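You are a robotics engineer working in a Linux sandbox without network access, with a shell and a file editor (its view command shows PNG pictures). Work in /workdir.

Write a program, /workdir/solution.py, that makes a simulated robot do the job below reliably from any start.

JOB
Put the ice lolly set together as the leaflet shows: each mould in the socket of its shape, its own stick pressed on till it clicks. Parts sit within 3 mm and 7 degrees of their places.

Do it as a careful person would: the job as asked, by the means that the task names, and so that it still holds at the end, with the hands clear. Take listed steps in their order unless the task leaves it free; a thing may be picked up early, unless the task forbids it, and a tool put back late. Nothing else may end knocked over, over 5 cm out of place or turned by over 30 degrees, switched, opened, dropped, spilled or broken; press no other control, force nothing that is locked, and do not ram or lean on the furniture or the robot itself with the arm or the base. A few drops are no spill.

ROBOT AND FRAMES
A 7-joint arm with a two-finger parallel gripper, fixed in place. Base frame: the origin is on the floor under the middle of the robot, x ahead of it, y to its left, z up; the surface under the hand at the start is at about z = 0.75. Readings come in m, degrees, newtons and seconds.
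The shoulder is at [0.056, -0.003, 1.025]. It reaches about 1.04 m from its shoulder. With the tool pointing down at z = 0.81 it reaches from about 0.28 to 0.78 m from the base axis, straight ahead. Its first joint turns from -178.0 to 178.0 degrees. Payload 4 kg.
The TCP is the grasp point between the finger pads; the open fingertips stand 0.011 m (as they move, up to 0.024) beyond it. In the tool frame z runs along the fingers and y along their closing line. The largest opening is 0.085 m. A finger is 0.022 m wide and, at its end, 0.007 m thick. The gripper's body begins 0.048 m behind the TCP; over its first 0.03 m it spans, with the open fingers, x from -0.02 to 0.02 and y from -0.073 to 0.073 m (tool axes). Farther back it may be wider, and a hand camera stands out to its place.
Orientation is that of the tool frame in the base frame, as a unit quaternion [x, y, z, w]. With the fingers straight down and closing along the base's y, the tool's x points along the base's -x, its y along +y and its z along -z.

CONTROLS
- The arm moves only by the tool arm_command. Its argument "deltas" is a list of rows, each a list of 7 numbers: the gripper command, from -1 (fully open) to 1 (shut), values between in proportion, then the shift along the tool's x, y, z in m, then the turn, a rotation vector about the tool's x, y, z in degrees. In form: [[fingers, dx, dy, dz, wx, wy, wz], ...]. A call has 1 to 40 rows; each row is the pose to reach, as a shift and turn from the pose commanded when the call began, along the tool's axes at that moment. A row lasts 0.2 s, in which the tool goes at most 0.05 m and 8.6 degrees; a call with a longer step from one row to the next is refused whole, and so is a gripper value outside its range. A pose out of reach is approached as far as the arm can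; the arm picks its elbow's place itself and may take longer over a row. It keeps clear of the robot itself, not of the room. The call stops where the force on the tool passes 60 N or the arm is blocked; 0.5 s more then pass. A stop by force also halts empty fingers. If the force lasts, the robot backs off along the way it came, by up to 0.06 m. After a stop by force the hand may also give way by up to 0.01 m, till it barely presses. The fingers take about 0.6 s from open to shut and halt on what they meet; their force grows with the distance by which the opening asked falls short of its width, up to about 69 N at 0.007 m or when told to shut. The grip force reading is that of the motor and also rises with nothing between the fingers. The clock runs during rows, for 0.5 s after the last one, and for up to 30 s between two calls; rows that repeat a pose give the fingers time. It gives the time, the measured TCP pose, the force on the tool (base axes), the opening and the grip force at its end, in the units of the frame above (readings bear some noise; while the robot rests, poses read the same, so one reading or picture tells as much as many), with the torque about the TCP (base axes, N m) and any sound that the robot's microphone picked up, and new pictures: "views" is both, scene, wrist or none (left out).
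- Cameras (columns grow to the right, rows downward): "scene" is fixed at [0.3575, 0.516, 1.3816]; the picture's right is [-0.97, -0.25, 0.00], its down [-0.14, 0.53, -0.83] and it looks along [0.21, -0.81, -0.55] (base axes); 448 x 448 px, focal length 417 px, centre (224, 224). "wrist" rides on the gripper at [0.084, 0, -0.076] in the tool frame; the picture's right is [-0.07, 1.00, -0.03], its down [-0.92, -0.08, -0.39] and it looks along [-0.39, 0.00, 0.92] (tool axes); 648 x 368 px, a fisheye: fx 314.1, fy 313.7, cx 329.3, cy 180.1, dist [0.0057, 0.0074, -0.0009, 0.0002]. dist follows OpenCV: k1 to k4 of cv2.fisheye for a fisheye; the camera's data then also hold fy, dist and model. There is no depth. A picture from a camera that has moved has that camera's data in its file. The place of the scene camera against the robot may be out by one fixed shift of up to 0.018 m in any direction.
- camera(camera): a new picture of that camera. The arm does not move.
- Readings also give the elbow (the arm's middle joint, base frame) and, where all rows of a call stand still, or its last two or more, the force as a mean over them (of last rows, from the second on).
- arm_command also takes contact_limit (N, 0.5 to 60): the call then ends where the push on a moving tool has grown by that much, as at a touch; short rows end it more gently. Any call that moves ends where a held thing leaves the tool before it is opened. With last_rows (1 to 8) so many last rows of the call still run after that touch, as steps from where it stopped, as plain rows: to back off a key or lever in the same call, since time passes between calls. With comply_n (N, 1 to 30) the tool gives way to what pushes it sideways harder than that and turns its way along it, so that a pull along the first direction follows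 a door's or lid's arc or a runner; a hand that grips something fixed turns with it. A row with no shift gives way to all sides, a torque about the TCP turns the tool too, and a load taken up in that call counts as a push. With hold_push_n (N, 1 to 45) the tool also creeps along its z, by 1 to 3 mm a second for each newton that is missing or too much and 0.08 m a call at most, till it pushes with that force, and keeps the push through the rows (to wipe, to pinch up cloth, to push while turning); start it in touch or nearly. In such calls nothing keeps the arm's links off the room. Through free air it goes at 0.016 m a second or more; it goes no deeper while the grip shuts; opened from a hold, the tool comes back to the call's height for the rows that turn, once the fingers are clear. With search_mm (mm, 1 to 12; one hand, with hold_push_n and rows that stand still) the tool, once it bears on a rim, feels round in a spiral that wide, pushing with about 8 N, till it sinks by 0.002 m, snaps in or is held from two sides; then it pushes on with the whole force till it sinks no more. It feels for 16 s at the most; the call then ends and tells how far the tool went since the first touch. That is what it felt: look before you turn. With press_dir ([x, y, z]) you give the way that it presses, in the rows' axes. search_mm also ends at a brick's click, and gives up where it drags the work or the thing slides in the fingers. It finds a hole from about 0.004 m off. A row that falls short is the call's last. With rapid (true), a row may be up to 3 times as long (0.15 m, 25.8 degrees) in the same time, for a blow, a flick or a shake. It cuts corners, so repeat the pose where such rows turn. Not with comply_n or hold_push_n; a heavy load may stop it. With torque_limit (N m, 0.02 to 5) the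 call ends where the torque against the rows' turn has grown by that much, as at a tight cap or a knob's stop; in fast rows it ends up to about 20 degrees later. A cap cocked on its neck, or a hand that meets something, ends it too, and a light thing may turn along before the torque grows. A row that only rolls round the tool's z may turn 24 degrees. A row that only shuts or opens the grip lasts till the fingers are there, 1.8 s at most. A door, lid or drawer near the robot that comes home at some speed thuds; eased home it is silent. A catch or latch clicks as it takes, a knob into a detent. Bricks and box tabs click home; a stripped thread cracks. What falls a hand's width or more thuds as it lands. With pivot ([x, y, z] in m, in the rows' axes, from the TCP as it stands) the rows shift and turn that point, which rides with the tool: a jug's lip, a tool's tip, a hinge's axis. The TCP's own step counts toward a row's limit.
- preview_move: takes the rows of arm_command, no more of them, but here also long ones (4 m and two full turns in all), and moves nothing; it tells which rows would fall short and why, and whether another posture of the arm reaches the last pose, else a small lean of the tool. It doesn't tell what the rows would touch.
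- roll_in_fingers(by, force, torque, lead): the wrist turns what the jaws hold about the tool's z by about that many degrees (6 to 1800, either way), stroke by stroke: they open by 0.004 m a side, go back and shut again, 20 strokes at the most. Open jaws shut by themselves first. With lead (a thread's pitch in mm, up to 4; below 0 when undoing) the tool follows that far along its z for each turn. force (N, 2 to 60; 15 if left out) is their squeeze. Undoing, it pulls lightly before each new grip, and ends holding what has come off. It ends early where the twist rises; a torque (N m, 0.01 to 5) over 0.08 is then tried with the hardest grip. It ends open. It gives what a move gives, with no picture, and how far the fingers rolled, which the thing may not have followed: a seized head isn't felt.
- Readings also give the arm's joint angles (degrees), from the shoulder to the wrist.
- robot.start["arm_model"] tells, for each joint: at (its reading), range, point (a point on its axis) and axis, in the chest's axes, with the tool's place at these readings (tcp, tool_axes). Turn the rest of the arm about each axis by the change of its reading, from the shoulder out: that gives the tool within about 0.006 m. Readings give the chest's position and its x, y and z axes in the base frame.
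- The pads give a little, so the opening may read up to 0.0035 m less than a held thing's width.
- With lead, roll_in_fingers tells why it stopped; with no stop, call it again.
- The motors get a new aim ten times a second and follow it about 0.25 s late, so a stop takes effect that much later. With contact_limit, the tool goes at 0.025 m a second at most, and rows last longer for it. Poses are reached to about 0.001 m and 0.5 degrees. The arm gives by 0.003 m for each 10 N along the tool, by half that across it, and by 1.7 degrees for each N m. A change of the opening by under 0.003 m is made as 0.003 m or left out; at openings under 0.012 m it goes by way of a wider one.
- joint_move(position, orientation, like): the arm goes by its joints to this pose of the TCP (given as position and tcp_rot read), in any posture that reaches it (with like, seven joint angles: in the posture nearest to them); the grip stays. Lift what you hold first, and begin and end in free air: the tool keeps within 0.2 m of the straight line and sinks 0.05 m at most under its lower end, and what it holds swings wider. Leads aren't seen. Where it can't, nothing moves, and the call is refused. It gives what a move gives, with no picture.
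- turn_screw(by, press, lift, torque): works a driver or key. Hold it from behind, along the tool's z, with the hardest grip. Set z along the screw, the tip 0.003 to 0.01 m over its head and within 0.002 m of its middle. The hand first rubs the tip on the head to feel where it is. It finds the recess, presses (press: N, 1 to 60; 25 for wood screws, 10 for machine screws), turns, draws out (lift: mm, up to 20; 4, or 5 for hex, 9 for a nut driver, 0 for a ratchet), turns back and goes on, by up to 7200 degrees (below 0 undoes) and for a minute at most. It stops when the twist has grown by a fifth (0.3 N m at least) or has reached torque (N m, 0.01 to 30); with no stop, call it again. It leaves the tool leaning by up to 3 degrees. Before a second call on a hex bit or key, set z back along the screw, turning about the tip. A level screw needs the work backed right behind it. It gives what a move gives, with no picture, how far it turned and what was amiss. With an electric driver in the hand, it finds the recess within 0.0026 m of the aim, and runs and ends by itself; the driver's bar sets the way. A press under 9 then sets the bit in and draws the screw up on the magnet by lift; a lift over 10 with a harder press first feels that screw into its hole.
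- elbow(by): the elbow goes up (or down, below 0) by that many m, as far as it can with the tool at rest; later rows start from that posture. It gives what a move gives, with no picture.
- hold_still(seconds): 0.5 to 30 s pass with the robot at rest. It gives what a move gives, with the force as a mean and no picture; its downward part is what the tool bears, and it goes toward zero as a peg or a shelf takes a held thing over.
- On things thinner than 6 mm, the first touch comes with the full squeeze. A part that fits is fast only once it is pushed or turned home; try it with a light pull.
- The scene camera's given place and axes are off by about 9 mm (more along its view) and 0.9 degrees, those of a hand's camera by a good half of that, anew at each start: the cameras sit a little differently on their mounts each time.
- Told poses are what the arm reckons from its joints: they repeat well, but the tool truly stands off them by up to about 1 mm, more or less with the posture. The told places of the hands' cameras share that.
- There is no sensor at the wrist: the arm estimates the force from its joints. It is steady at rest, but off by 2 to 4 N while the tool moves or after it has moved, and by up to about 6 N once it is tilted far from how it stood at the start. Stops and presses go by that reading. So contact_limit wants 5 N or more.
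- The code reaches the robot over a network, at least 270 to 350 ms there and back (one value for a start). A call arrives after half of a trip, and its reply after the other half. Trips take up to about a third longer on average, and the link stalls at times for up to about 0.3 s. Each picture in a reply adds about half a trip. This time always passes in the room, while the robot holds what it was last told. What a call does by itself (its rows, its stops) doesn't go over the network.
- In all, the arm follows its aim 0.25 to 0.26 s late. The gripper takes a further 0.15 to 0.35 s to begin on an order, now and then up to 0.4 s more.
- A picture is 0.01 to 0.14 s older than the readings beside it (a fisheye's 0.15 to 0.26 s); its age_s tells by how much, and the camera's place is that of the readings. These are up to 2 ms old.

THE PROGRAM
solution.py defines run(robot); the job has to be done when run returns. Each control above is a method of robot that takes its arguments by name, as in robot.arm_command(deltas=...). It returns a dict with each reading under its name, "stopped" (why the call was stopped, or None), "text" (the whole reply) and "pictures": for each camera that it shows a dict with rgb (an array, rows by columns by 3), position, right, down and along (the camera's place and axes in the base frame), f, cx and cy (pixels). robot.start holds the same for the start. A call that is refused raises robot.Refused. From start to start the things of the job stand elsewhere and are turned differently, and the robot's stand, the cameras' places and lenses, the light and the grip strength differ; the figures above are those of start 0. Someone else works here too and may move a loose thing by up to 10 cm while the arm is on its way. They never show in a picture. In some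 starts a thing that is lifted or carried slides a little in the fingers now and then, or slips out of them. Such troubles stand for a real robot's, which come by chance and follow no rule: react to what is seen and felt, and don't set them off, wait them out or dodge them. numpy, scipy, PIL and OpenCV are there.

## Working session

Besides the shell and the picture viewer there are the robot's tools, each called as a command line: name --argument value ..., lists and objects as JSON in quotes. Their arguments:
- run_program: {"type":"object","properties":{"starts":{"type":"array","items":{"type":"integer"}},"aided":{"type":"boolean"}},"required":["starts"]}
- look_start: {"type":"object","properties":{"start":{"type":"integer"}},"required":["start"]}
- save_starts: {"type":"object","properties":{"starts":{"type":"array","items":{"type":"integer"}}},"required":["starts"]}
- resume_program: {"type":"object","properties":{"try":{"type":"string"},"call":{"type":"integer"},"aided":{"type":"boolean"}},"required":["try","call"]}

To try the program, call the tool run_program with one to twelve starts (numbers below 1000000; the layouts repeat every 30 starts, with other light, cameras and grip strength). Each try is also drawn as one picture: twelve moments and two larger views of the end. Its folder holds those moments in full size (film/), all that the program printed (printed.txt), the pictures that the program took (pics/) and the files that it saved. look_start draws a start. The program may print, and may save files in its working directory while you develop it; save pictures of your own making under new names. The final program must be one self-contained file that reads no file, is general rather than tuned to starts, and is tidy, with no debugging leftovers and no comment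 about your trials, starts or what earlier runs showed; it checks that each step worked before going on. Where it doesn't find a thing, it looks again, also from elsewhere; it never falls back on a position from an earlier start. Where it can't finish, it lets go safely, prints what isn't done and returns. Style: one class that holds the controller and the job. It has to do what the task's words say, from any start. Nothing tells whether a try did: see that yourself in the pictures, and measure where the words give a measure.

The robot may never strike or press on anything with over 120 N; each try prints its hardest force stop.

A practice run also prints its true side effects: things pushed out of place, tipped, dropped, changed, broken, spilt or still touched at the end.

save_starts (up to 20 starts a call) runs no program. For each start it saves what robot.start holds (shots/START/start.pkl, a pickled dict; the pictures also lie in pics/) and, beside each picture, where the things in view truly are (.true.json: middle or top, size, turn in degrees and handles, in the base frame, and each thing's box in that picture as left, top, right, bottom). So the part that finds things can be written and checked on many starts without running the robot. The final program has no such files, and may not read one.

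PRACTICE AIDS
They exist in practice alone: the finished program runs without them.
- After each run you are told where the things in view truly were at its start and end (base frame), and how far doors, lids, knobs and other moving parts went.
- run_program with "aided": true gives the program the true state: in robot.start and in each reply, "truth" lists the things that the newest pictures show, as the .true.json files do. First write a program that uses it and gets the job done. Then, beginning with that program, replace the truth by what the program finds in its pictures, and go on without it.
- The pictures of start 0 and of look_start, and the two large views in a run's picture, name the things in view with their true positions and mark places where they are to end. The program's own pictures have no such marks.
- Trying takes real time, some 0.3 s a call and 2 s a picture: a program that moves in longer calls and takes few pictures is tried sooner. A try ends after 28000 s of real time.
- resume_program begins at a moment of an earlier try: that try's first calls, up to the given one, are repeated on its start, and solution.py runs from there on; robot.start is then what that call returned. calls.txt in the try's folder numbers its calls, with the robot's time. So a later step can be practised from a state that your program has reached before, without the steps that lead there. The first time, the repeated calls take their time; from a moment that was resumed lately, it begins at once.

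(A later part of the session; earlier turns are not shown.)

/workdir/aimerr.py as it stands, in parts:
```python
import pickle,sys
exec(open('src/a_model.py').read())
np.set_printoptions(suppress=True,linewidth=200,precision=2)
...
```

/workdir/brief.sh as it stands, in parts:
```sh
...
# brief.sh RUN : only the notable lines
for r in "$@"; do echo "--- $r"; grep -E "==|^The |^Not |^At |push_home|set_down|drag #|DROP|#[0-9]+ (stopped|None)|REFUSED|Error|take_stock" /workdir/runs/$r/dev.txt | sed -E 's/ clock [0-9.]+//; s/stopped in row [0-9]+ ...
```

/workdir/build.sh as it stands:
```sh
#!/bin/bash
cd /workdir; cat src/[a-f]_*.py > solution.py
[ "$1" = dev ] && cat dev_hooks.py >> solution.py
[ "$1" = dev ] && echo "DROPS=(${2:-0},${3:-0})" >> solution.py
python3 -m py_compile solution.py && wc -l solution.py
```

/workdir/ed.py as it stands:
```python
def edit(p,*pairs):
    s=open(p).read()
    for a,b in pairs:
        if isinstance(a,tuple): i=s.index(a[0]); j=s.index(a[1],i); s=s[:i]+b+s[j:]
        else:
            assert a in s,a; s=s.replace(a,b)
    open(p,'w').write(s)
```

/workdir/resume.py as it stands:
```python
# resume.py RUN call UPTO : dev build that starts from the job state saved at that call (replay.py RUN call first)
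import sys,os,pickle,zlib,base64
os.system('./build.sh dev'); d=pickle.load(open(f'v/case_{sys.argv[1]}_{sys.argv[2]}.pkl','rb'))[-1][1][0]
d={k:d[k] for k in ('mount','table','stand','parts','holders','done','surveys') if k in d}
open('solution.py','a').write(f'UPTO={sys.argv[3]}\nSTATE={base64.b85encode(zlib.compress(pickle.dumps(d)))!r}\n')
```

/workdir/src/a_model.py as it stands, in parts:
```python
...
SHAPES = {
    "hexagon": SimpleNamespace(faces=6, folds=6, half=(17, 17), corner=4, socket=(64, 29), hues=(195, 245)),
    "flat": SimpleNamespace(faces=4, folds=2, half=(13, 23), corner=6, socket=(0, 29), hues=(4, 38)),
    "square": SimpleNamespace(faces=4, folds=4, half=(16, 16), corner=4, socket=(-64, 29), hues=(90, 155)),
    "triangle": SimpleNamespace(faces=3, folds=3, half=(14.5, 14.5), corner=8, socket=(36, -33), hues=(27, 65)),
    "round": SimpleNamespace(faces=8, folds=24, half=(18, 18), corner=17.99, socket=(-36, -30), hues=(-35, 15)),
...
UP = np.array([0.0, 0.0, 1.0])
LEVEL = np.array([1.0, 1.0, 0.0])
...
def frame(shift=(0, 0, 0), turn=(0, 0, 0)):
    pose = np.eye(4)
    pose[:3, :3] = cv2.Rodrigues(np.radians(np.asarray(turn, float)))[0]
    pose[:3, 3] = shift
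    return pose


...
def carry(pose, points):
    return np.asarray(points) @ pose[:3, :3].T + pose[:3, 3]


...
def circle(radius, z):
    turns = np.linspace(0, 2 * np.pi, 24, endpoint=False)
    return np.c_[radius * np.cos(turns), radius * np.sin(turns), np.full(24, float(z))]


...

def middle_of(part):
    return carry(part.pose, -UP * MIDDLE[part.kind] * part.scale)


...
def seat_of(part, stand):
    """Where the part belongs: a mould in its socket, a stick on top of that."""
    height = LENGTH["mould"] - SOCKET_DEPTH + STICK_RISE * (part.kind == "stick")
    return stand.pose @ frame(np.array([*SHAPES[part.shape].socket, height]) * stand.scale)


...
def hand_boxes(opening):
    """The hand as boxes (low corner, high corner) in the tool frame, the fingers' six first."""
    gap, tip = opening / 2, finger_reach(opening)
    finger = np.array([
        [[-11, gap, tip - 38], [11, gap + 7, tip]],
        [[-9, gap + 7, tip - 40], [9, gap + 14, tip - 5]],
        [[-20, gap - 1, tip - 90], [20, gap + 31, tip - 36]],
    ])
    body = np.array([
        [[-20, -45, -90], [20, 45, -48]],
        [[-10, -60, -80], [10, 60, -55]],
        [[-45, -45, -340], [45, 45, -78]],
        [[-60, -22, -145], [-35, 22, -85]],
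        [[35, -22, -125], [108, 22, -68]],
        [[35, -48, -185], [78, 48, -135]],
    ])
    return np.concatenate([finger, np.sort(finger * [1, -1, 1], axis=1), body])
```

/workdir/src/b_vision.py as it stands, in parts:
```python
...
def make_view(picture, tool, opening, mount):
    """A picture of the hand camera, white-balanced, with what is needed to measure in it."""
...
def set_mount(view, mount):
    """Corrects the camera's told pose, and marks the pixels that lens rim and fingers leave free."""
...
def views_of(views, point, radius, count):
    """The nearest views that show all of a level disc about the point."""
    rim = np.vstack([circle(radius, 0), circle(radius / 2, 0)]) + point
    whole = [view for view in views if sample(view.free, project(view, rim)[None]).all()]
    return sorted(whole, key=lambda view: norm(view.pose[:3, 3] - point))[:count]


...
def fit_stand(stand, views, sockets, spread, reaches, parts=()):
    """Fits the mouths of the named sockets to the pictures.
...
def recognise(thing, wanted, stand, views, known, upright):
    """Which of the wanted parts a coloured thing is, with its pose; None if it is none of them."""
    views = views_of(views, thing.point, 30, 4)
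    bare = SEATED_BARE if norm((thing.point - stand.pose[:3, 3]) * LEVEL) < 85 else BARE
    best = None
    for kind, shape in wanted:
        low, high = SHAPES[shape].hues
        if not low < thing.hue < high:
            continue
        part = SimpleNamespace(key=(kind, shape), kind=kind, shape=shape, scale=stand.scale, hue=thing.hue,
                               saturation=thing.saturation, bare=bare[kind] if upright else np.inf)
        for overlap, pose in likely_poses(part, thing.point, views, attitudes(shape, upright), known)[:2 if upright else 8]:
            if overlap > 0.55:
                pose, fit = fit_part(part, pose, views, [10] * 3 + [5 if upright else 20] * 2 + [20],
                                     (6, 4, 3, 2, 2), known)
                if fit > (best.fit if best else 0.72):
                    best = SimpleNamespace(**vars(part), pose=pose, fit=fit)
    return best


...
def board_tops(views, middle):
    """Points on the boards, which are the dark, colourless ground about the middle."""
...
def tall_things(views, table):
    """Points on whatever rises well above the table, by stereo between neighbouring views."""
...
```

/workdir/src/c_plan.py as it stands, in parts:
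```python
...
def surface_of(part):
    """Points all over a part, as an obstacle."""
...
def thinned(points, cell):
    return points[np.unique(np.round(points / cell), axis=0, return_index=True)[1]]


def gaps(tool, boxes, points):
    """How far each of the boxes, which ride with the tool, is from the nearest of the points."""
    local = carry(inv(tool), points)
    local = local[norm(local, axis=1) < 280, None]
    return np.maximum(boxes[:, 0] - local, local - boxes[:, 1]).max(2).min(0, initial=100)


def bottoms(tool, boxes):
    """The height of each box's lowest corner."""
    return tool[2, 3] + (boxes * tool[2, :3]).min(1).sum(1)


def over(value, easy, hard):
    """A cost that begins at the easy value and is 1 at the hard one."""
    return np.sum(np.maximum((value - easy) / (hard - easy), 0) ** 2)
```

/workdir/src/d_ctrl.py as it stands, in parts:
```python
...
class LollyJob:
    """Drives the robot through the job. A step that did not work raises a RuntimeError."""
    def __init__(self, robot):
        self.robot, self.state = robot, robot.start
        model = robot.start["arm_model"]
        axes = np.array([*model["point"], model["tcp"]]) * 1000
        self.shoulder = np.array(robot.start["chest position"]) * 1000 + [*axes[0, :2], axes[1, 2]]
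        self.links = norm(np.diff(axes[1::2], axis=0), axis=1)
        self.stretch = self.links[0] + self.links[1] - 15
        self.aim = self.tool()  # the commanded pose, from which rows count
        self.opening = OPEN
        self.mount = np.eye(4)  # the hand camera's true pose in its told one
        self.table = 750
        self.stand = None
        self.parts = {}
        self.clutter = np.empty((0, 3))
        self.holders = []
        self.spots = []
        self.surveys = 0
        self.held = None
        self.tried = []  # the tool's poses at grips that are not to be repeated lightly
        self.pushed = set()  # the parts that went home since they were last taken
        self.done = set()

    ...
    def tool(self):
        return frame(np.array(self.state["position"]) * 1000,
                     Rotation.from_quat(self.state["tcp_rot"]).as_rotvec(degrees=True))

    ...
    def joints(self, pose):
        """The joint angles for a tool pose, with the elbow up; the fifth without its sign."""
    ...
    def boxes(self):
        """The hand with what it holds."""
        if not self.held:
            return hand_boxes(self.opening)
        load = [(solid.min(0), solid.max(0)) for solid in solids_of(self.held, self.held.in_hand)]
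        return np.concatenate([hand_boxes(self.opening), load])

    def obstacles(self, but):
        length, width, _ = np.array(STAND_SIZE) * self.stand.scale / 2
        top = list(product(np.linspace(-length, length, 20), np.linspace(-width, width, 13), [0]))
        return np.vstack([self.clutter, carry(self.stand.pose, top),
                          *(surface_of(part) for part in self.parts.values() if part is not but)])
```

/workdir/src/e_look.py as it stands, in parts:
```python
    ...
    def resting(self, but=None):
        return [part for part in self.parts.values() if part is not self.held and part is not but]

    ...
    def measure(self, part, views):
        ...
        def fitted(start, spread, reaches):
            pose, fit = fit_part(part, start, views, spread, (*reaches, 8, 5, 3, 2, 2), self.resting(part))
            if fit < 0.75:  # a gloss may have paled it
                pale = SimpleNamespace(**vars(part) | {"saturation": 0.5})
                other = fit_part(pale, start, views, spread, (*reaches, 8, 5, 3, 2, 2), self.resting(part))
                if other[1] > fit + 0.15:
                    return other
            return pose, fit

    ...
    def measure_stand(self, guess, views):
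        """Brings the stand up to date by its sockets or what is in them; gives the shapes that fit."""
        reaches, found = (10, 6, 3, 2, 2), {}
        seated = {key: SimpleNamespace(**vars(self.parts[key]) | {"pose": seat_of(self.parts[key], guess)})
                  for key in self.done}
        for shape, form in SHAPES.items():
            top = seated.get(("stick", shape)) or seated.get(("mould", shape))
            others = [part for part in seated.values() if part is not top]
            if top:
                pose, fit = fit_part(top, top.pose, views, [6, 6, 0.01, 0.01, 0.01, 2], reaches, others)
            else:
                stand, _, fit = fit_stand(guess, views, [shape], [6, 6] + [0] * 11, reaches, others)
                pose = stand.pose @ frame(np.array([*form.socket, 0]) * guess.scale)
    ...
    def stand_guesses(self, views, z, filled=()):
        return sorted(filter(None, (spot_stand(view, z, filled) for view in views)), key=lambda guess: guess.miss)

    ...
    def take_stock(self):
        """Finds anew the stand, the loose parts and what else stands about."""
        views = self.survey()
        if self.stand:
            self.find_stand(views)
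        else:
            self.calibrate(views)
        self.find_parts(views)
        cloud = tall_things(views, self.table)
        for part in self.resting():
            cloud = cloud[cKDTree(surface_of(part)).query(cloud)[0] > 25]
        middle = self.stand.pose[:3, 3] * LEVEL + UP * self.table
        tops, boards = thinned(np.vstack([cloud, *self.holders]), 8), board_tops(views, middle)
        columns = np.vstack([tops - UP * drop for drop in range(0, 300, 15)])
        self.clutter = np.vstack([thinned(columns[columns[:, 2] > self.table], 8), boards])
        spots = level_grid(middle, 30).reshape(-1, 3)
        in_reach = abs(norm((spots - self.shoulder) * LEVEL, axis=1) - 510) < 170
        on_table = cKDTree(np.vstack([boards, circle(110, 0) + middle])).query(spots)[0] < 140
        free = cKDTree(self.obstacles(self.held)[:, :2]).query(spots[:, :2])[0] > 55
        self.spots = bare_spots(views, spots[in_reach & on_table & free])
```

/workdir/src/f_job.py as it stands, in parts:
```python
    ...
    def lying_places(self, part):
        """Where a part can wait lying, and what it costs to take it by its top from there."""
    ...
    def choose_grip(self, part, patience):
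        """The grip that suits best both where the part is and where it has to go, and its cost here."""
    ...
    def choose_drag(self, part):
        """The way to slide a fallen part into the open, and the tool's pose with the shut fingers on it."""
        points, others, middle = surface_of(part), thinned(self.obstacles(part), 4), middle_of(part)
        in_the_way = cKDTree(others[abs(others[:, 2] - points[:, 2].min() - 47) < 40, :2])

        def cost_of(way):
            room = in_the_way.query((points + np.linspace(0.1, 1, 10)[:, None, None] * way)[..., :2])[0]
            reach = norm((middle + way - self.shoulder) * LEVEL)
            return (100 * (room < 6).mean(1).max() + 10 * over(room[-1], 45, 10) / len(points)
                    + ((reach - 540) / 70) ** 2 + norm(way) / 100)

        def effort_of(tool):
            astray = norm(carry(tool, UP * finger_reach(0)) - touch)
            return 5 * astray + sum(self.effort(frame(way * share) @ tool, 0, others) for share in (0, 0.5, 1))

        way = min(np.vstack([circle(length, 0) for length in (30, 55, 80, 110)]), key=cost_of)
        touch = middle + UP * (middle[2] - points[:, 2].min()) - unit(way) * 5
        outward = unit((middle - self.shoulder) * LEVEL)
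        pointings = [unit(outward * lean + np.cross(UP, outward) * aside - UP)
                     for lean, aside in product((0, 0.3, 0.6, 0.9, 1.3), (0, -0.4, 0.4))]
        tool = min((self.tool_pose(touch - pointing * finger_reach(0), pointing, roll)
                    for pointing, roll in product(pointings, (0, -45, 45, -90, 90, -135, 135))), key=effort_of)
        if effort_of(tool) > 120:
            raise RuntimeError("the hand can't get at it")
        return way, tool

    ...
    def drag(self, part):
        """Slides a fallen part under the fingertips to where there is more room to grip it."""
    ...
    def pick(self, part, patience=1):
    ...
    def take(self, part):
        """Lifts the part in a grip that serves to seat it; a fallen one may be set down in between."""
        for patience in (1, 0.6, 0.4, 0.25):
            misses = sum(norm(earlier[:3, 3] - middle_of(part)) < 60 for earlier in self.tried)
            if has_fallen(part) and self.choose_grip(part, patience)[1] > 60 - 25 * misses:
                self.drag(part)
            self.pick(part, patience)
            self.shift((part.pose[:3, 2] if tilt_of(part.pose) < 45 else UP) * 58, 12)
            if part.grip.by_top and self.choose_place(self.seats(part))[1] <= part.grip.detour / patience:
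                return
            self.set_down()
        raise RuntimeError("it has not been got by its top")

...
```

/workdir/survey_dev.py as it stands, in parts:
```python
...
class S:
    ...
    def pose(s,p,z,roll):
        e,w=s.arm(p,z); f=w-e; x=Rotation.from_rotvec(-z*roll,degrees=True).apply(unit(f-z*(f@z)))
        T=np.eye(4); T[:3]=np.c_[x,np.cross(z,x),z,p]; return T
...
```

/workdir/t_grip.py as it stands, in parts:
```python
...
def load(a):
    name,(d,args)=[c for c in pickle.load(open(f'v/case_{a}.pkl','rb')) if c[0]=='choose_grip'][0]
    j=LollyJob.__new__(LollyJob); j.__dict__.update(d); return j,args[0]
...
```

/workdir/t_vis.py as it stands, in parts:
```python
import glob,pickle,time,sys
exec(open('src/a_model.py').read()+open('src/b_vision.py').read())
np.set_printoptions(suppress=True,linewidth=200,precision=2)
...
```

```bash
cd /workdir; cat > t_drag.py <<'E'
import sys,time
exec(open('/workdir/t_grip.py').read().split("if __name__")[0])
ims=[]
for a in sys.argv[1:]:
    j,p=load(a); views=pickle.load(open(f'v/case_{a}.pkl','rb'))[0][1][1][0]
    j.pushed=set(); j.survey=lambda:views; t=time.time(); key=(p.kind,p.shape); j.take_stock(); p=j.parts[key]; t1=time.time()
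    g,c=j.choose_grip(p,1); t2=time.time()
    try: way,tool=j.choose_drag(p)
    except RuntimeError as e: print(e); way,tool=UP*0,np.eye(4)
    t3=time.time(); pl,cs=j.lying_places(p)
    print(a,'spots',len(j.spots),'grip %.0f'%c,'way',way,tool[:3,2]*100,j.joints(tool),'later',np.sort(cs)[[0,100,600]],np.diff([t,t1,t2,t3,time.time()]))
    im=np.full((500,500,3),255,np.uint8); O=j.obstacles(None); px=lambda q:(int(250-(q[1]-j.stand.pose[1,3])/2),int(560-q[0]/2))
    for q in O[np.argsort(O[:,2])]: cv2.circle(im,px(q),2,cv2.applyColorMap(np.uint8([[np.clip(q[2]-j.table,0,255)]]),cv2.COLORMAP_JET)[0,0].tolist(),-1)
    for s in j.spots: cv2.circle(im,px(s),4,(0,0,0))
    cv2.arrowedLine(im,px(middle_of(p)),px(middle_of(p)+way),(0,0,255),2); ims.append(im)
    p.pose=frame(way)@p.pose; print('  after %.0f'%j.choose_grip(p,1)[1])
cv2.imwrite('v/a.png',np.hstack(ims))
E
python3 t_drag.py 022_start2_88 022_start22_217 022_start28_147
```

```text
022_start2_88 spots 57 grip 58 way [53. 14.  0.] [ 23. -17. -96.] [-37.  52.   0.  75.   0.  37.  45.] later [ 5.  9. 16.] [9. 1. 1. 1.]
  after 18
022_start22_217 spots 69 grip inf way [-53.  14.   0.] [ 29.  -2. -96.] [ -4.  62.   0.  53.   0.  49. -45.] later [ 6.  9. 16.] [9. 0. 1. 1.]
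  after 9
022_start28_147 spots 80 grip inf way [-40.  69.   0.] [ 58.   7. -81.] [-36.  70.   0.  44.  35.  44.   0.] later [ 6. 13. 19.] [9. 0. 1. 2.]
  after inf
```

View /workdir/v/a.png

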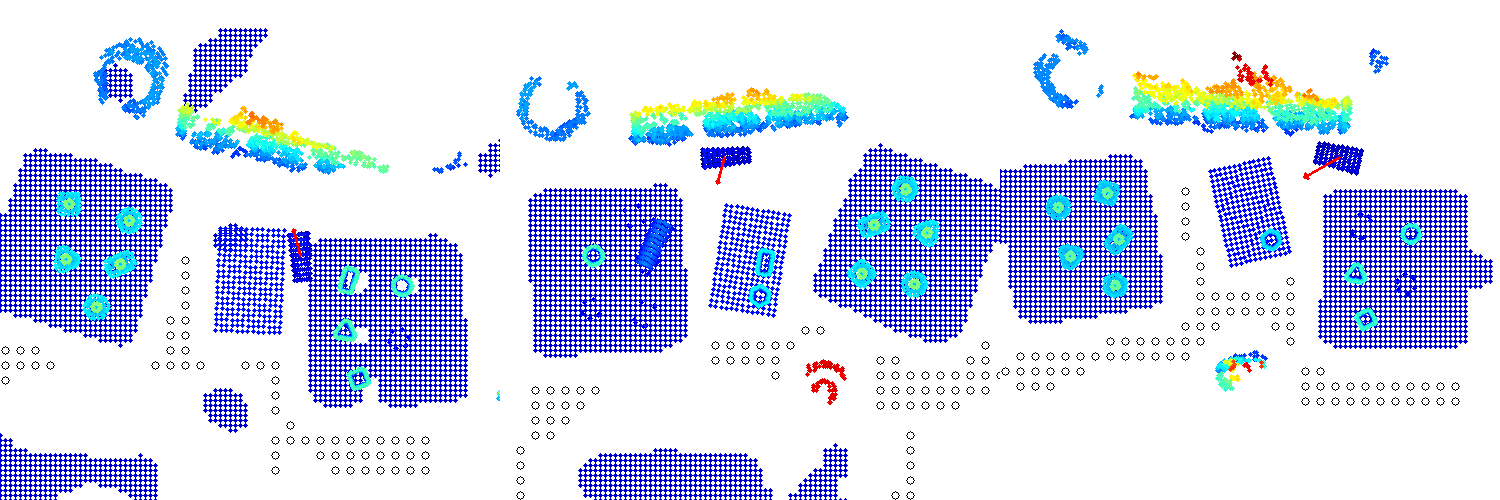

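```bash
cd /workdir && ls runs/022_start2 && cat > t_tall.py <<'E'
import pickle,glob,sys,re,json,time
exec(''.join(open(f).read() for f in sorted(glob.glob('src/[a-f]_*.py'))))
def survey_of(run):
    s,L=pickle.load(open(f'runs/{run}/log.pkl','rb')); views=[]; T={}
    for n,k,o in L:
        if isinstance(o,dict) and o['pictures'] and len(views)<14:
            p={**o['pictures']['wrist']}; p['rgb']=cv2.imdecode(p['rgb'],1); T.update({t['name']+str(round(t['centre'][1],1)):t for t in o.get('truth',[]) if 'centre' in t})
            views.append(make_view(p,frame(np.array(o['position'])*1000,Rotation.from_quat(o['tcp_rot']).as_rotvec(degrees=True)),85,np.eye(4)))
    m=re.search(r'stand \[([^]]*)\].* k ([\d.]+)',open(f'runs/{run}/dev.txt').read()); mid=np.array(m[1].split(),float)-UP*34*float(m[2])
    j=LollyJob.__new__(LollyJob); st=j.stand_guesses(views,mid[2]+34)[0]
    _,mount,_=fit_stand(st,views_of(views,st.pose[:3,3],80,6) or views,SHAPES,[20,20,20,0,0,5,.1,0,0,0,1,1,1],(10,8,5,3))
    for v in views: set_mount(v,mount)
    return views,mid,T
if __name__=='__main__':
  for run in sys.argv[1:]:
    views,mid,T=survey_of(run); C=tall_things(views,mid[2]); line=run
    for t in T.values():
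        c=np.array(t['centre'])*1000
        if re.search('roll|bottle|liquid|box|hopper',t['name']) and norm(c[:2]-[56,0])<680:
            n=C[norm((C-c)[:,:2],axis=1)<65]; line+=' | %s %d: %d n%d'%(t['name'][:7],2*(c[2]-mid[2]),n[:,2].max()-mid[2] if len(n) else 0,len(n))
    print(line)
E
(python3 t_tall.py 022_start{0,2,3,5,6,9,22,23,25,28} > /tmp/a & python3 t_tall.py 020_start{11,18,19,20,21,24} 019_start{1,4,7,8} > /tmp/b; wait); cat /tmp/a /tmp/b
```

```text
calls.txt
dev.txt
film
film.png
log.pkl
pics
printed.txt
solution.py
022_start0 | washing 194: 190 n363
022_start2 | washing 195: 190 n308
022_start3 | clear h 96: 103 n50
022_start5 | kitchen 232: 226 n291
022_start6 | kitchen 230: 261 n205 | spray b 270: 108 n252
022_start9 | washing 191: 195 n939 | spray b 271: 106 n107
022_start22 | kitchen 234: 241 n287
022_start23 | washing 192: 102 n96
022_start25 | kitchen 234: 234 n242
022_start28 | spray b 270: 215 n416
020_start11 | porridg 218: 231 n1572
020_start18
020_start19
020_start20 | clear h 95: 0 n0
020_start21 | washing 193: 186 n1026 | clear h 97: 87 n47 | clear h 97: 0 n0
020_start24 | porridg 224: 215 n872 | clear h 92: 77 n72 | kitchen 230: 224 n1187
019_start1
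019_start4
019_start7
019_start8
```

```bash
cd /workdir && python3 - <<'E'
from ed import edit
edit('src/a_model.py',
('''        [[-45, -45, -340], [45, 45, -78]],
''','''        [[-45, -45, -260], [45, 45, -78]],
        [[-75, -75, -360], [75, 75, -260]],
'''),
('The hand as boxes','Hand and wrist as boxes'))
edit('src/c_plan.py',
(('def gaps(','def bottoms'),'''def gaps(tool, boxes, points):
    """How far each of the boxes, which ride with the tool, is from the nearest of the points."""
    local = carry(inv(tool), points)
    local = local[((local > boxes[:, 0].min(0) - 60) & (local < boxes[:, 1].max(0) + 60)).all(1), None]
    return np.maximum(boxes[:, 0] - local, local - boxes[:, 1]).max(2).min(0, initial=60)


'''))
edit('src/d_ctrl.py',
('        self.surveys = 0\n','        self.sightings = []  # for each survey, the points on tall things\n        self.surveys = 0\n'))
edit('src/e_look.py',
(('        cloud = tall_things','        spots = level_grid'),'''        self.sightings.append(tall_things(views, self.table))
        for part in self.resting():
            surface = cKDTree(surface_of(part))
            self.sightings = [cloud[surface.query(cloud)[0] > 25] for cloud in self.sightings[-3:]]
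        middle = self.stand.pose[:3, 3] * LEVEL + UP * self.table
        tops, boards = thinned(np.vstack([*self.sightings, *self.holders]), 8), board_tops(views, middle)
        columns = np.vstack([tops - UP * drop for drop in range(0, 300, 15)])
        self.clutter = np.vstack([thinned(columns[columns[:, 2] > self.table], 8), boards])
        boards = boards[cKDTree(np.vstack([middle, *self.holders])).query(boards)[0] < 130]
'''),
('circle(110, 0) + middle])).query(spots)[0] < 140','circle(130, 0) + middle])).query(spots)[0] < 115'))
edit('src/f_job.py',('> 60 - 25 * misses','> 50 - 20 * misses'),
('''                self.drag(part)
            self.pick(part, patience)''','''                self.drag(part)
                if self.choose_grip(part, patience)[1] > 50 / patience ** 2:
                    continue
            self.pick(part, patience)'''))
edit('t_drag.py',('j.pushed=set();','j.pushed=set(); j.sightings=[];'))
E
python3 t_drag.py 022_start2_88 && python3 resume.py 022_start2 88 1
```

```text
022_start2_88 spots 47 grip 58 way [53. 14.  0.] [ 23. -17. -96.] [-37.  52.   0.  75.   0.  37.  45.] later [ 5. 10. 22.] [8. 1. 0. 1.]
  after 18
1460 solution.py
```

resume_program --try "022_start2" --call 88 --aided true

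```text
start 2: the program ran to its end; ended at 869 s after 265 calls; force stops 0; side effects: none; picture: runs/025_start2/film.png
truly, at the start (base frame, m): lolly stand middle [0.559, -0.303, 0.763], turned -3.0 degrees; round lolly mould middle [0.549, -0.607, 0.813], turned -137.0 degrees; square lolly mould middle [0.363, -0.52, 0.813], turned 20.0 degrees; flat lolly mould middle [0.559, -0.5, 0.813], turned -17.0 degrees; hexagon lolly mould middle [0.442, -0.601, 0.813], turned -14.0 degrees; triangle lolly mould middle [0.457, -0.495, 0.813], turned 143.0 degrees; round lolly stick middle [0.679, -0.062, 0.824], turned 11.0 degrees; square lolly stick middle [0.712, 0.059, 0.824], turned -92.0 degrees; flat lolly stick middle [0.592, -0.044, 0.824], turned 114.0 degrees; hexagon lolly stick middle [0.506, 0.004, 0.824], turned 89.0 degrees; triangle lolly stick middle [0.601, 0.065, 0.824], turned 54.0 degrees; stick board middle [0.626, 0.035, 0.784], turned 74.0 degrees; washing-up liquid middle [0.313, -0.271, 0.841], turned 57.0 degrees
truly, at the end (base frame, m): lolly stand middle [0.559, -0.302, 0.764], turned -3.0 degrees; round lolly mould middle [0.549, -0.607, 0.813], turned -137.0 degrees; square lolly mould middle [0.363, -0.52, 0.813], turned 20.0 degrees; flat lolly mould middle [0.559, -0.5, 0.813], turned -17.0 degrees; hexagon lolly mould middle [0.629, -0.274, 0.796], turned 116.0 degrees; triangle lolly mould middle [0.457, -0.495, 0.813], turned 143.0 degrees; round lolly stick middle [0.679, -0.062, 0.824], turned 11.0 degrees; square lolly stick middle [0.712, 0.059, 0.824], turned -92.0 degrees; flat lolly stick middle [0.592, -0.044, 0.824], turned 114.0 degrees; hexagon lolly stick middle [0.506, 0.004, 0.824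], turned 89.0 degrees; triangle lolly stick middle [0.601, 0.065, 0.824], turned 54.0 degrees; mould board middle [0.473, -0.579, 0.762], turned 93.0 degrees
truly, parts that move: kitchen scale tare button slides from 0 (shut) to 2 (open) mm: -0 at the start, -0 to -0 on the way, -0 at the end
At the hexagon mould: the fingers met something.
At the hexagon mould: it is no longer where it was.
At the hexagon mould: it is no longer where it was.
Not in place: the flat mould, the square mould, the triangle mould, the round mould, the hexagon stick, the flat stick, the square stick, the triangle stick, the round stick.
```

```bash
cd /workdir && grep -vE "measure_stand|let_go|!!" runs/025_start2/dev.txt | sed -E 's/ +/ /g; s/\. / /g; s/stand \[.*//; s/stopped in //' | cut -c1-130 | head -48
```

```text
 take_stock #29 
== mould hexagon call 29 clock 256.0 at [ 651 -400.8 761 ] tilt 89
 choose_grip tilt 90 cost 18/68 q [-37 60 0 57 2 60 41.] t0.7
 measure #32 mould [0.87] d [0.2 0.5 1.4] [-1.7 -0.9 0.2] err [ 0.2 -0.8 0.4] tilt 88.7/87
 #34 row 25: touch None [0.0, -0.2, 3.0] 0.0
 drag #37 way [29 7.6] q [-32 50 6 68 -6 46 1.]
 choose_grip tilt 100 cost 14/72 q [-35 63 0 53 4 52 43.] t0.7
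 choose_grip tilt 100 cost 14/72 q [-35 63 0 53 4 52 43.] t0.7
 measure #39 mould [0.93] d [-0.2 -2.4 0.3] [ 3.1 -1.2 -0.6] err [-0.2 -0.6 -0.5] tilt 87.2/87
 #41 row 24: touch None [1.2, 0.8, 2.7] 0.0
 drag #44 way [-109.6 -3 ] q [-18 44 17 87 18 37 11.]
 choose_grip tilt 90 cost 16/64 q [-41 54 0 71 1 51 46.] t0.9
 choose_grip tilt 90 cost 16/64 q [-41 54 0 71 1 51 46.] t0.9
 measure #46 mould [0.96] d [1.5 0.5 1.1] [-0.2 -2.4 0.7] err [-0.9 -0.2 -1.3] tilt 84.8/87
 measure #48 mould [0.9] d [0.2 0.2 0.6] [0.3 0.1 0.1] err [-0.7 -0.1 -0.7] tilt 84.9/87
 #50 row 6: touch None [-0.2, 0.1, 3.0] 0.0516
At the hexagon mould: the fingers met something.
 take_stock #83 
== mould hexagon call 83 clock 396.7 at [ 572.4 -396 764.4] tilt 86
 choose_grip tilt 100 cost 14/76 q [-45 55 0 73 17 46 62.] t0.9
 measure #85 mould [0.99] d [-0.5 0.3 -1 ] [-1.1 -0.5 -0.2] err [-1 -0.1 -1.2] tilt 85.5/87
 #87 row 22: touch None [-0.8, -0.7, 4.8] 0.0
 drag #90 way [-29.3 7.8] q [-26 51 7 67 18 66 4.]
 choose_grip tilt 70 cost 14/62 q [-35 67 0 46 9 80 38.] t1.0
 choose_grip tilt 70 cost 14/62 q [-35 67 0 46 9 80 38.] t1.0
 measure #92 mould [0.92] d [1.2 0.7 0.1] [-0.5 -0.8 0.5] err [-0.5 -0.3 -1.7] tilt 84.7/87
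 #94 row 20: touch None [1.0, 0.2, 3.3] 0.0
 drag #97 way [-108.7 0.4] q [-36 41 0 90 27 55 47.]
 choose_grip tilt -50 cost 14/52 q [ -34 67 0 52 21 89 -145.] t0.8
 choose_grip tilt -50 cost 14/52 q [ -34 67 0 52 21 89 -145.] t0.8
 measure #100 mould [0.0, 0.0, 0.05, 0.1] d [0 0 0.] [-0 0 -0.] err [-91.3 0.5 -1.7] tilt 84.7/87
At the hexagon mould: it is no longer where it was.
 take_stock #134 
== mould hexagon call 134 clock 534.2 at [ 522.3 -386.3 770.7] tilt 77
 choose_grip tilt 60 cost 14/63 q [-36 65 0 49 10 80 44.] t1.1
 measure #136 mould [0.92] d [ 2 -1 -2.4] [-2.1 4.4 -2 ] err [-1 -0.7 0.6] tilt 81.5/87
 drag #141 way [-104 27.5] q [-61 38 -19 94 15 50 83.]
 choose_grip tilt -50 cost 10/16 q [ -34 61 0 67 20 79 -146.] t0.8
 choose_grip tilt -50 cost 10/16 q [ -34 61 0 67 20 79 -146.] t0.8
 measure #145 mould [0.0, 0.0, 0.24, 0.31] d [0 0 0.] [ 0 -0 0.] err [-39 17.8 0.6] tilt 81.5/87
At the hexagon mould: it is no longer where it was.
 take_stock #178 
== mould hexagon call 178 clock 650.2 at [ 458.3 -383.3 760.8] tilt 90
 choose_grip tilt 90 cost 18/44 q [-43 44 0 96 10 35 36.] t1.2
 choose_grip tilt 90 cost 18/44 q [-43 44 0 96 10 35 36.] t1.2
 measure #181 mould [0.99] d [-0.9 -0.4 -0.5] [ 3 -3.3 -0.3] err [-0.7 -0.6 -3.4] tilt 86.6/87
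 measure #183 mould [1.0] d [0.3 0.2 1.8] [ 2.6 -0.6 0.3] err [-0.4 -0.5 -2 ] tilt 86.0/87
 pick w 36.8/36.6 F 44.3 q [-50 44 -4 95 2 36 46.]
```

```bash
cd /workdir; python3 - <<'E'
from ed import edit
edit('src/a_model.py',('def middle_of(part):','''def altered(part, **changes):
    return SimpleNamespace(**vars(part) | changes)


def middle_of(part):'''))
edit('src/b_vision.py',('SimpleNamespace(**vars(part), pose=pose, fit=fit)','altered(part, pose=pose, fit=fit)'))
edit('src/e_look.py',
('''                pale = SimpleNamespace(**vars(part) | {"saturation": 0.5})
''','''                pale = altered(part, saturation=0.5)
'''),
('''{key: SimpleNamespace(**vars(self.parts[key]) | {"pose": seat_of(self.parts[key], guess)})
                  for key in self.done}''','{key: altered(self.parts[key], pose=seat_of(self.parts[key], guess)) for key in self.done}'))
edit('src/f_job.py',
('10 * over(room[-1], 45, 10)','20 * over(room[-1], 45, 10)'),
('''        way = min(np.vstack([circle(length, 0) for length in (30, 55, 80, 110)]), key=cost_of)
''','''        def outcome(way):
            return cost_of(way) + min(self.choose_grip(altered(part, pose=frame(way) @ part.pose), 1)[1], 80) / 2

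        ways = [way for length in (30, 55, 80, 110, 150) for way in sorted(circle(length, 0), key=cost_of)[:3]]
        way = min(ways, key=outcome)
'''))
E
python3 t_drag.py 022_start2_88 022_start22_217 022_start28_147 && python3 resume.py 022_start28 147 2
```

```text
022_start2_88 spots 47 grip 58 way [80.  0.  0.] [ 23. -17. -96.] [-37.  52.   0.  75.   0.  36.   0.] later [ 5. 10. 22.] [ 8.  1. 11.  1.]
  after 17
022_start22_217 spots 41 grip inf way [-40. -69.   0.] [ 29.  -2. -96.] [ -3.  61.   0.  54.   0.  48. -45.] later [ 7. 11. 33.] [8. 0. 6. 1.]
  after 11
022_start28_147 spots 72 grip inf way [-40.  69.   0.] [ 58.   7. -81.] [-36.  70.   0.  44.  35.  44.   0.] later [ 6. 13. 20.] [8. 0. 2. 1.]
  after inf
1467 solution.py
```

resume_program --try "022_start28" --call 147 --aided true

```text
start 28: the program ran to its end; ended at 876 s after 257 calls; force stops 0; side effects: lolly hexagon was dropped, not set down; picture: runs/026_start28/film.png
truly, at the start (base frame, m): lolly stand middle [0.697, -0.191, 0.763], turned -167.0 degrees; round lolly mould middle [0.652, -0.514, 0.81], turned -136.0 degrees; square lolly mould middle [0.481, -0.424, 0.81], turned 116.0 degrees; flat lolly mould middle [0.667, -0.414, 0.81], turned -20.0 degrees; hexagon lolly mould middle [0.552, -0.505, 0.81], turned -46.0 degrees; triangle lolly mould middle [0.571, -0.405, 0.81], turned 140.0 degrees; round lolly stick middle [0.706, 0.192, 0.82], turned 98.0 degrees; square lolly stick middle [0.735, 0.095, 0.82], turned 73.0 degrees; flat lolly stick middle [0.641, 0.072, 0.82], turned 138.0 degrees; hexagon lolly stick middle [0.549, 0.079, 0.82], turned 113.0 degrees; triangle lolly stick middle [0.607, 0.168, 0.82], turned 78.0 degrees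; spray bottle middle [0.376, -0.182, 0.881], turned 97.0 degrees
truly, at the end (base frame, m): lolly stand middle [0.697, -0.191, 0.763], turned -167.0 degrees; round lolly mould middle [0.652, -0.514, 0.81], turned -136.0 degrees; square lolly mould middle [0.481, -0.424, 0.81], turned 116.0 degrees; flat lolly mould middle [0.703, -0.219, 0.793], turned -167.0 degrees; hexagon lolly mould middle [0.641, -0.234, 0.793], turned -47.0 degrees; triangle lolly mould middle [0.571, -0.405, 0.81], turned 140.0 degrees; round lolly stick middle [0.706, 0.192, 0.82], turned 98.0 degrees; square lolly stick middle [0.735, 0.095, 0.82], turned 73.0 degrees; flat lolly stick middle [0.641, 0.072, 0.82], turned 138.0 degrees; hexagon lolly stick middle [0.549, 0.079, 0.82], turned 113.0 degrees; triangle lolly stick middle [0.607, 0.168, 0.82], turned 78.0 degrees; spray bottle middle [0.376, -0.182, 0.881], turned 97.0 degrees; mould board middle [0.582, -0.484, 0.761], turned 90.0 degrees
truly, parts that move: kitchen scale tare button slides from 0 (shut) to 2 (open) mm: -0 at the start, -0 to -0 on the way, -0 at the end
At the flat mould: it has not been got by its top.
At the flat mould: the arm fell short.
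Not in place: the square mould, the triangle mould, the round mould, the hexagon stick, the flat stick, the square stick, the triangle stick, the round stick.
```

```bash
cd /workdir && cat build.sh && wc -l src/*.py && ls runs | tail -20 && cat runs/026_start28/dev.txt | tail -60
```

```text
#!/bin/bash
cd /workdir; cat src/[a-f]_*.py > solution.py
[ "$1" = dev ] && cat dev_hooks.py >> solution.py
[ "$1" = dev ] && echo "DROPS=(${2:-0},${3:-0})" >> solution.py
python3 -m py_compile solution.py && wc -l solution.py
  219 src/a_model.py
  445 src/b_vision.py
   63 src/c_plan.py
  188 src/d_ctrl.py
  172 src/e_look.py
  305 src/f_job.py
 1392 total
021_start106
021_start107
021_start108
021_start109
021_start110
021_start111
022_start0
022_start2
022_start22
022_start23
022_start25
022_start28
022_start3
022_start5
022_start6
022_start9
023_start3
024_start3
025_start2
026_start28
   drag #61 way [-26.2  16.6] q [-40.  58. -16.  66. -21.  33. -12.]
   choose_grip none
  !! place #61 it has not been got by its top
At the flat mould: it has not been got by its top.
   measure_stand #95 [0.82, 1.0, 0.99, 1.0, 1.0] d [-0.2 -0. ] -0.1 err [-1.1 -0.2 -0.1]
   take_stock #95 stand [ 695.9 -191.2  779.9] [  -0.    -0.  -167.2] k 1.000 parts 10 hs:0.91/1 ts:0.97/1 rs:0.98/1 rm:1.00/0 ss:0.99/0 fs:1.00/1 sm:1.00/0 tm:1.00/1 fm:0.91/86
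== mould flat call 95 clock 511.2 at [ 754.9 -333.5  760.3] tilt 86
   choose_grip tilt 110 cost 12/18 q [ -15.   73.    0.   34.   26.   65. -100.] t0.2
   choose_grip tilt 110 cost 12/18 q [ -15.   73.    0.   34.   26.   65. -100.] t0.2
   measure #98 mould [1.0] d [ 0.5  0.4 -1.1] [2.3 5.1 0.1] err [-0.5  0.2  0.2] tilt 87.3/87
   measure #100 mould [0.99] d [ 0.4  0.  -1.1] [ 1.2  2.4 -0. ] err [-0.2  0.3 -0.5] tilt 87.8/87
  !! pick #102 the arm fell short
  !! place #102 the arm fell short
At the flat mould: the arm fell short.
   measure_stand #136 [0.98, 1.0, 1.0, 1.0, 1.0] d [0.5 0.1] 0.0 err [-0.6 -0.1 -0.1]
   take_stock #136 stand [ 696.4 -191.1  779.9] [  -0.    -0.  -167.2] k 1.000 parts 10 hs:0.94/1 sm:1.00/1 ts:1.00/1 rs:0.99/1 fs:0.99/0 tm:1.00/1 rm:1.00/0 ss:0.99/0 fm:0.92/85
== mould flat call 136 clock 598.0 at [ 755.6 -334.1  761.2] tilt 85
   choose_grip tilt 100 cost 10/14 q [-19.  71.   0.  36.  15.  62. -92.] t0.2
   choose_grip tilt 100 cost 10/14 q [-19.  71.   0.  36.  15.  62. -92.] t0.2
   measure #139 mould [0.99] d [ 0.6  0.4 -1.5] [ 2.2  6.6 -0.1] err [ 0.4  1.4 -0.2] tilt 86.0/87
   measure #141 mould [0.99] d [-0.1 -0.  -0.9] [0.9 0.5 0.1] err [ 0.2  1.4 -0.6] tilt 86.7/87
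   pick w 46.4/45.5 F 30.0 q [-19.  84.  19.   2.  -6.  89. -82.]
   measure #148 mould* [1.0] d [ 3.6 -4.7 -0.8] [-2.6 -0.7  0.5] err [-0.8 -0.1 -0.4] tilt 87.3/87
   let_go [1.0, 0.62]
   set_down #159 spots 74 q [-76.  64.  -9.  41.  -5.  81. 104.]
   choose_grip tilt -50 cost 8/10 q [ -47.   68.    0.   52.   38.   73. -119.] t0.2
   choose_grip tilt -50 cost 8/10 q [ -47.   68.    0.   52.   38.   73. -119.] t0.2
   measure #163 mould [0.97] d [-0.7  1.5  0.7] [ 0.9 -0.9  0.4] err [-0.3  0.4 -1.3] tilt 85.6/87
   measure #165 mould [0.99] d [ 0.1 -0.1  0.2] [ 0.2 -0.1  0. ] err [-0.2  0.3 -1.2] tilt 85.4/87
   pick w 46.0/45.5 F 25.1 q [-32.  72.  43.  55.  -6.  66. -96.]
   measure #174 mould* [0.98] d [  2.3 -11.   -0.1] [-11.9  -2.6   0.7] err [0.2 0.  0.9] tilt 12.0/12
   measure_stand #174 [0.9, 0.0, 0.0, 0.0, 0.0] d [0. 0.] 0.0 err [-0.6 -0.1 -0.1]
   measure #178 mould* [1.0] d [-1.2  1.3  4.4] [ 3.5  1.2 -0.5] err [-0.6  1.1  0.5] tilt 39.5/41
   measure #180 mould* [0.92] d [0.4 0.1 0.3] [ 0.2 -0.3 -0.3] err [-0.5  0.5 -0. ] tilt 39.3/40
   measure #182 mould* [0.98] d [-2.2  0.8  2. ] [0.5 1.7 0.4] err [-1.2  0.6  0.1] tilt 37.9/38
   measure #184 mould* [1.0] d [ 0.2 -0.1  0. ] [-0.1  0.2 -0.1] err [-1.2 -0.2  0.1] tilt 37.6/38
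   measure #186 mould* [1.0] d [-0.2 -0.   0.2] [ 0.1 -0.3  0. ] err [-1.2 -0.1  0.6] tilt 37.7/38
   measure #188 mould* [1.0] d [0.8 1.1 0.6] [-0.9  1.2  0. ] err [-0.3  0.2  0.2] tilt 36.2/38
   measure #190 mould* [1.0] d [ 0.  -0.4  0. ] [ 0.4  0.  -0.1] err [-1.  -0.4  0.6] tilt 36.5/38
   measure #192 mould* [1.0] d [ 0.2  0.3 -0.5] [ 0.1  0.2 -0.2] err [-1.2 -0.1 -1. ] tilt 58.2/60
   measure #194 mould* [0.98] d [0.4 0.1 0.6] [-0.3 -0.1 -0. ] err [-0.8 -0.2 -0.3] tilt 58.5/60
   measure #196 mould* [1.0] d [ 0.3 -0.   0.3] [-0.2  0.5  0. ] err [-0.6 -0.4 -0.2] tilt 58.3/61
   measure #198 mould* [1.0] d [-0.2 -0.1 -0.3] [ 0.1 -0.2  0.2] err [-0.7 -0.2 -0.5] tilt 58.0/60
   measure #200 mould* [1.0] d [-1.1  0.5 -1.3] [-0.4 -1.1 -0.2] err [-1.   0.3 -1.3] tilt 59.6/60
   measure #202 mould* [0.95] d [ 0.6 -0.4  0.2] [ 0.3 -0.2  0. ] err [-0.5  0.2 -0.3] tilt 58.8/60
   measure #204 mould* [1.0] d [ 0.4 -0.4  0.8] [ 0.8  0.9 -0. ] err [-0.6  0.  -0.1] tilt 58.4/60
   measure_stand #204 [0.86, 1.0, 1.0, 1.0, 1.0] d [-0.2 -0.1] 0.0 err [-0.8 -0.1 -0.1]
   take_stock #204 stand [ 696.2 -191.1  779.9] [  -0.    -0.  -167.1] k 1.000 parts 10 fm:0.92/58 sm:1.00/0 ss:0.95/1 tm:1.00/1 rs:0.98/1 ts:0.99/0 fs:0.98/0 hs:0.93/0 rm:1.00/1
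   measure #207 mould* [0.98] d [ 0.3 -1.7  0.4] [1.  0.3 0.1] err [ 0.5 -0.9  0.2] tilt 1.0/2
   measure_stand #207 [0.89, 1.0, 1.0, 0.0, 0.0] d [ 0.2 -0.6] 0.7 err [-0.6 -0.7 -0.1]
   measure #209 mould* [1.0] d [-0.5  0.9 -0.1] [-0.2 -0.1 -0. ] err [ 0.  -0.5  0.3] tilt 0.3/1
   measure_stand #209 [0.88, 1.0, 1.0, 0.0, 0.0] d [-0.3  0.2] -0.0 err [-0.9 -0.5 -0.1]
   #214 stopped in row 30: touch None [-3.5, 0.3, -0.5] 0.0456
   push_home True off [-0.1 -0.5  0.6] F [-3.5, 0.3, -0.5] q [-5. 54. -2. 70. 41. 54. 83.]
   let_go [1.0, 0.43]
   measure_stand #223 [0.79, 1.0, 1.0, 1.0, 1.0] d [0.3 0.8] -0.5 err [-0.6  0.3 -0.1]
   place ok
   measure_stand #253 [0.87, 0.95, 1.0, 1.0, 1.0] d [-0.7 -0.3] -0.1 err [-1.2  0.  -0.1]
   take_stock #253 stand [ 695.8 -191.   779.9] [  -0.    -0.  -167.1] k 1.000 parts 10 hs:1.00/1 ts:0.99/1 fs:1.00/0 rs:0.98/1 sm:0.99/1 ss:0.98/0 rm:1.00/1 tm:1.00/1
Not in place: the square mould, the triangle mould, the round mould, the hexagon stick, the flat stick, the square stick, the triangle stick, the round stick.
```

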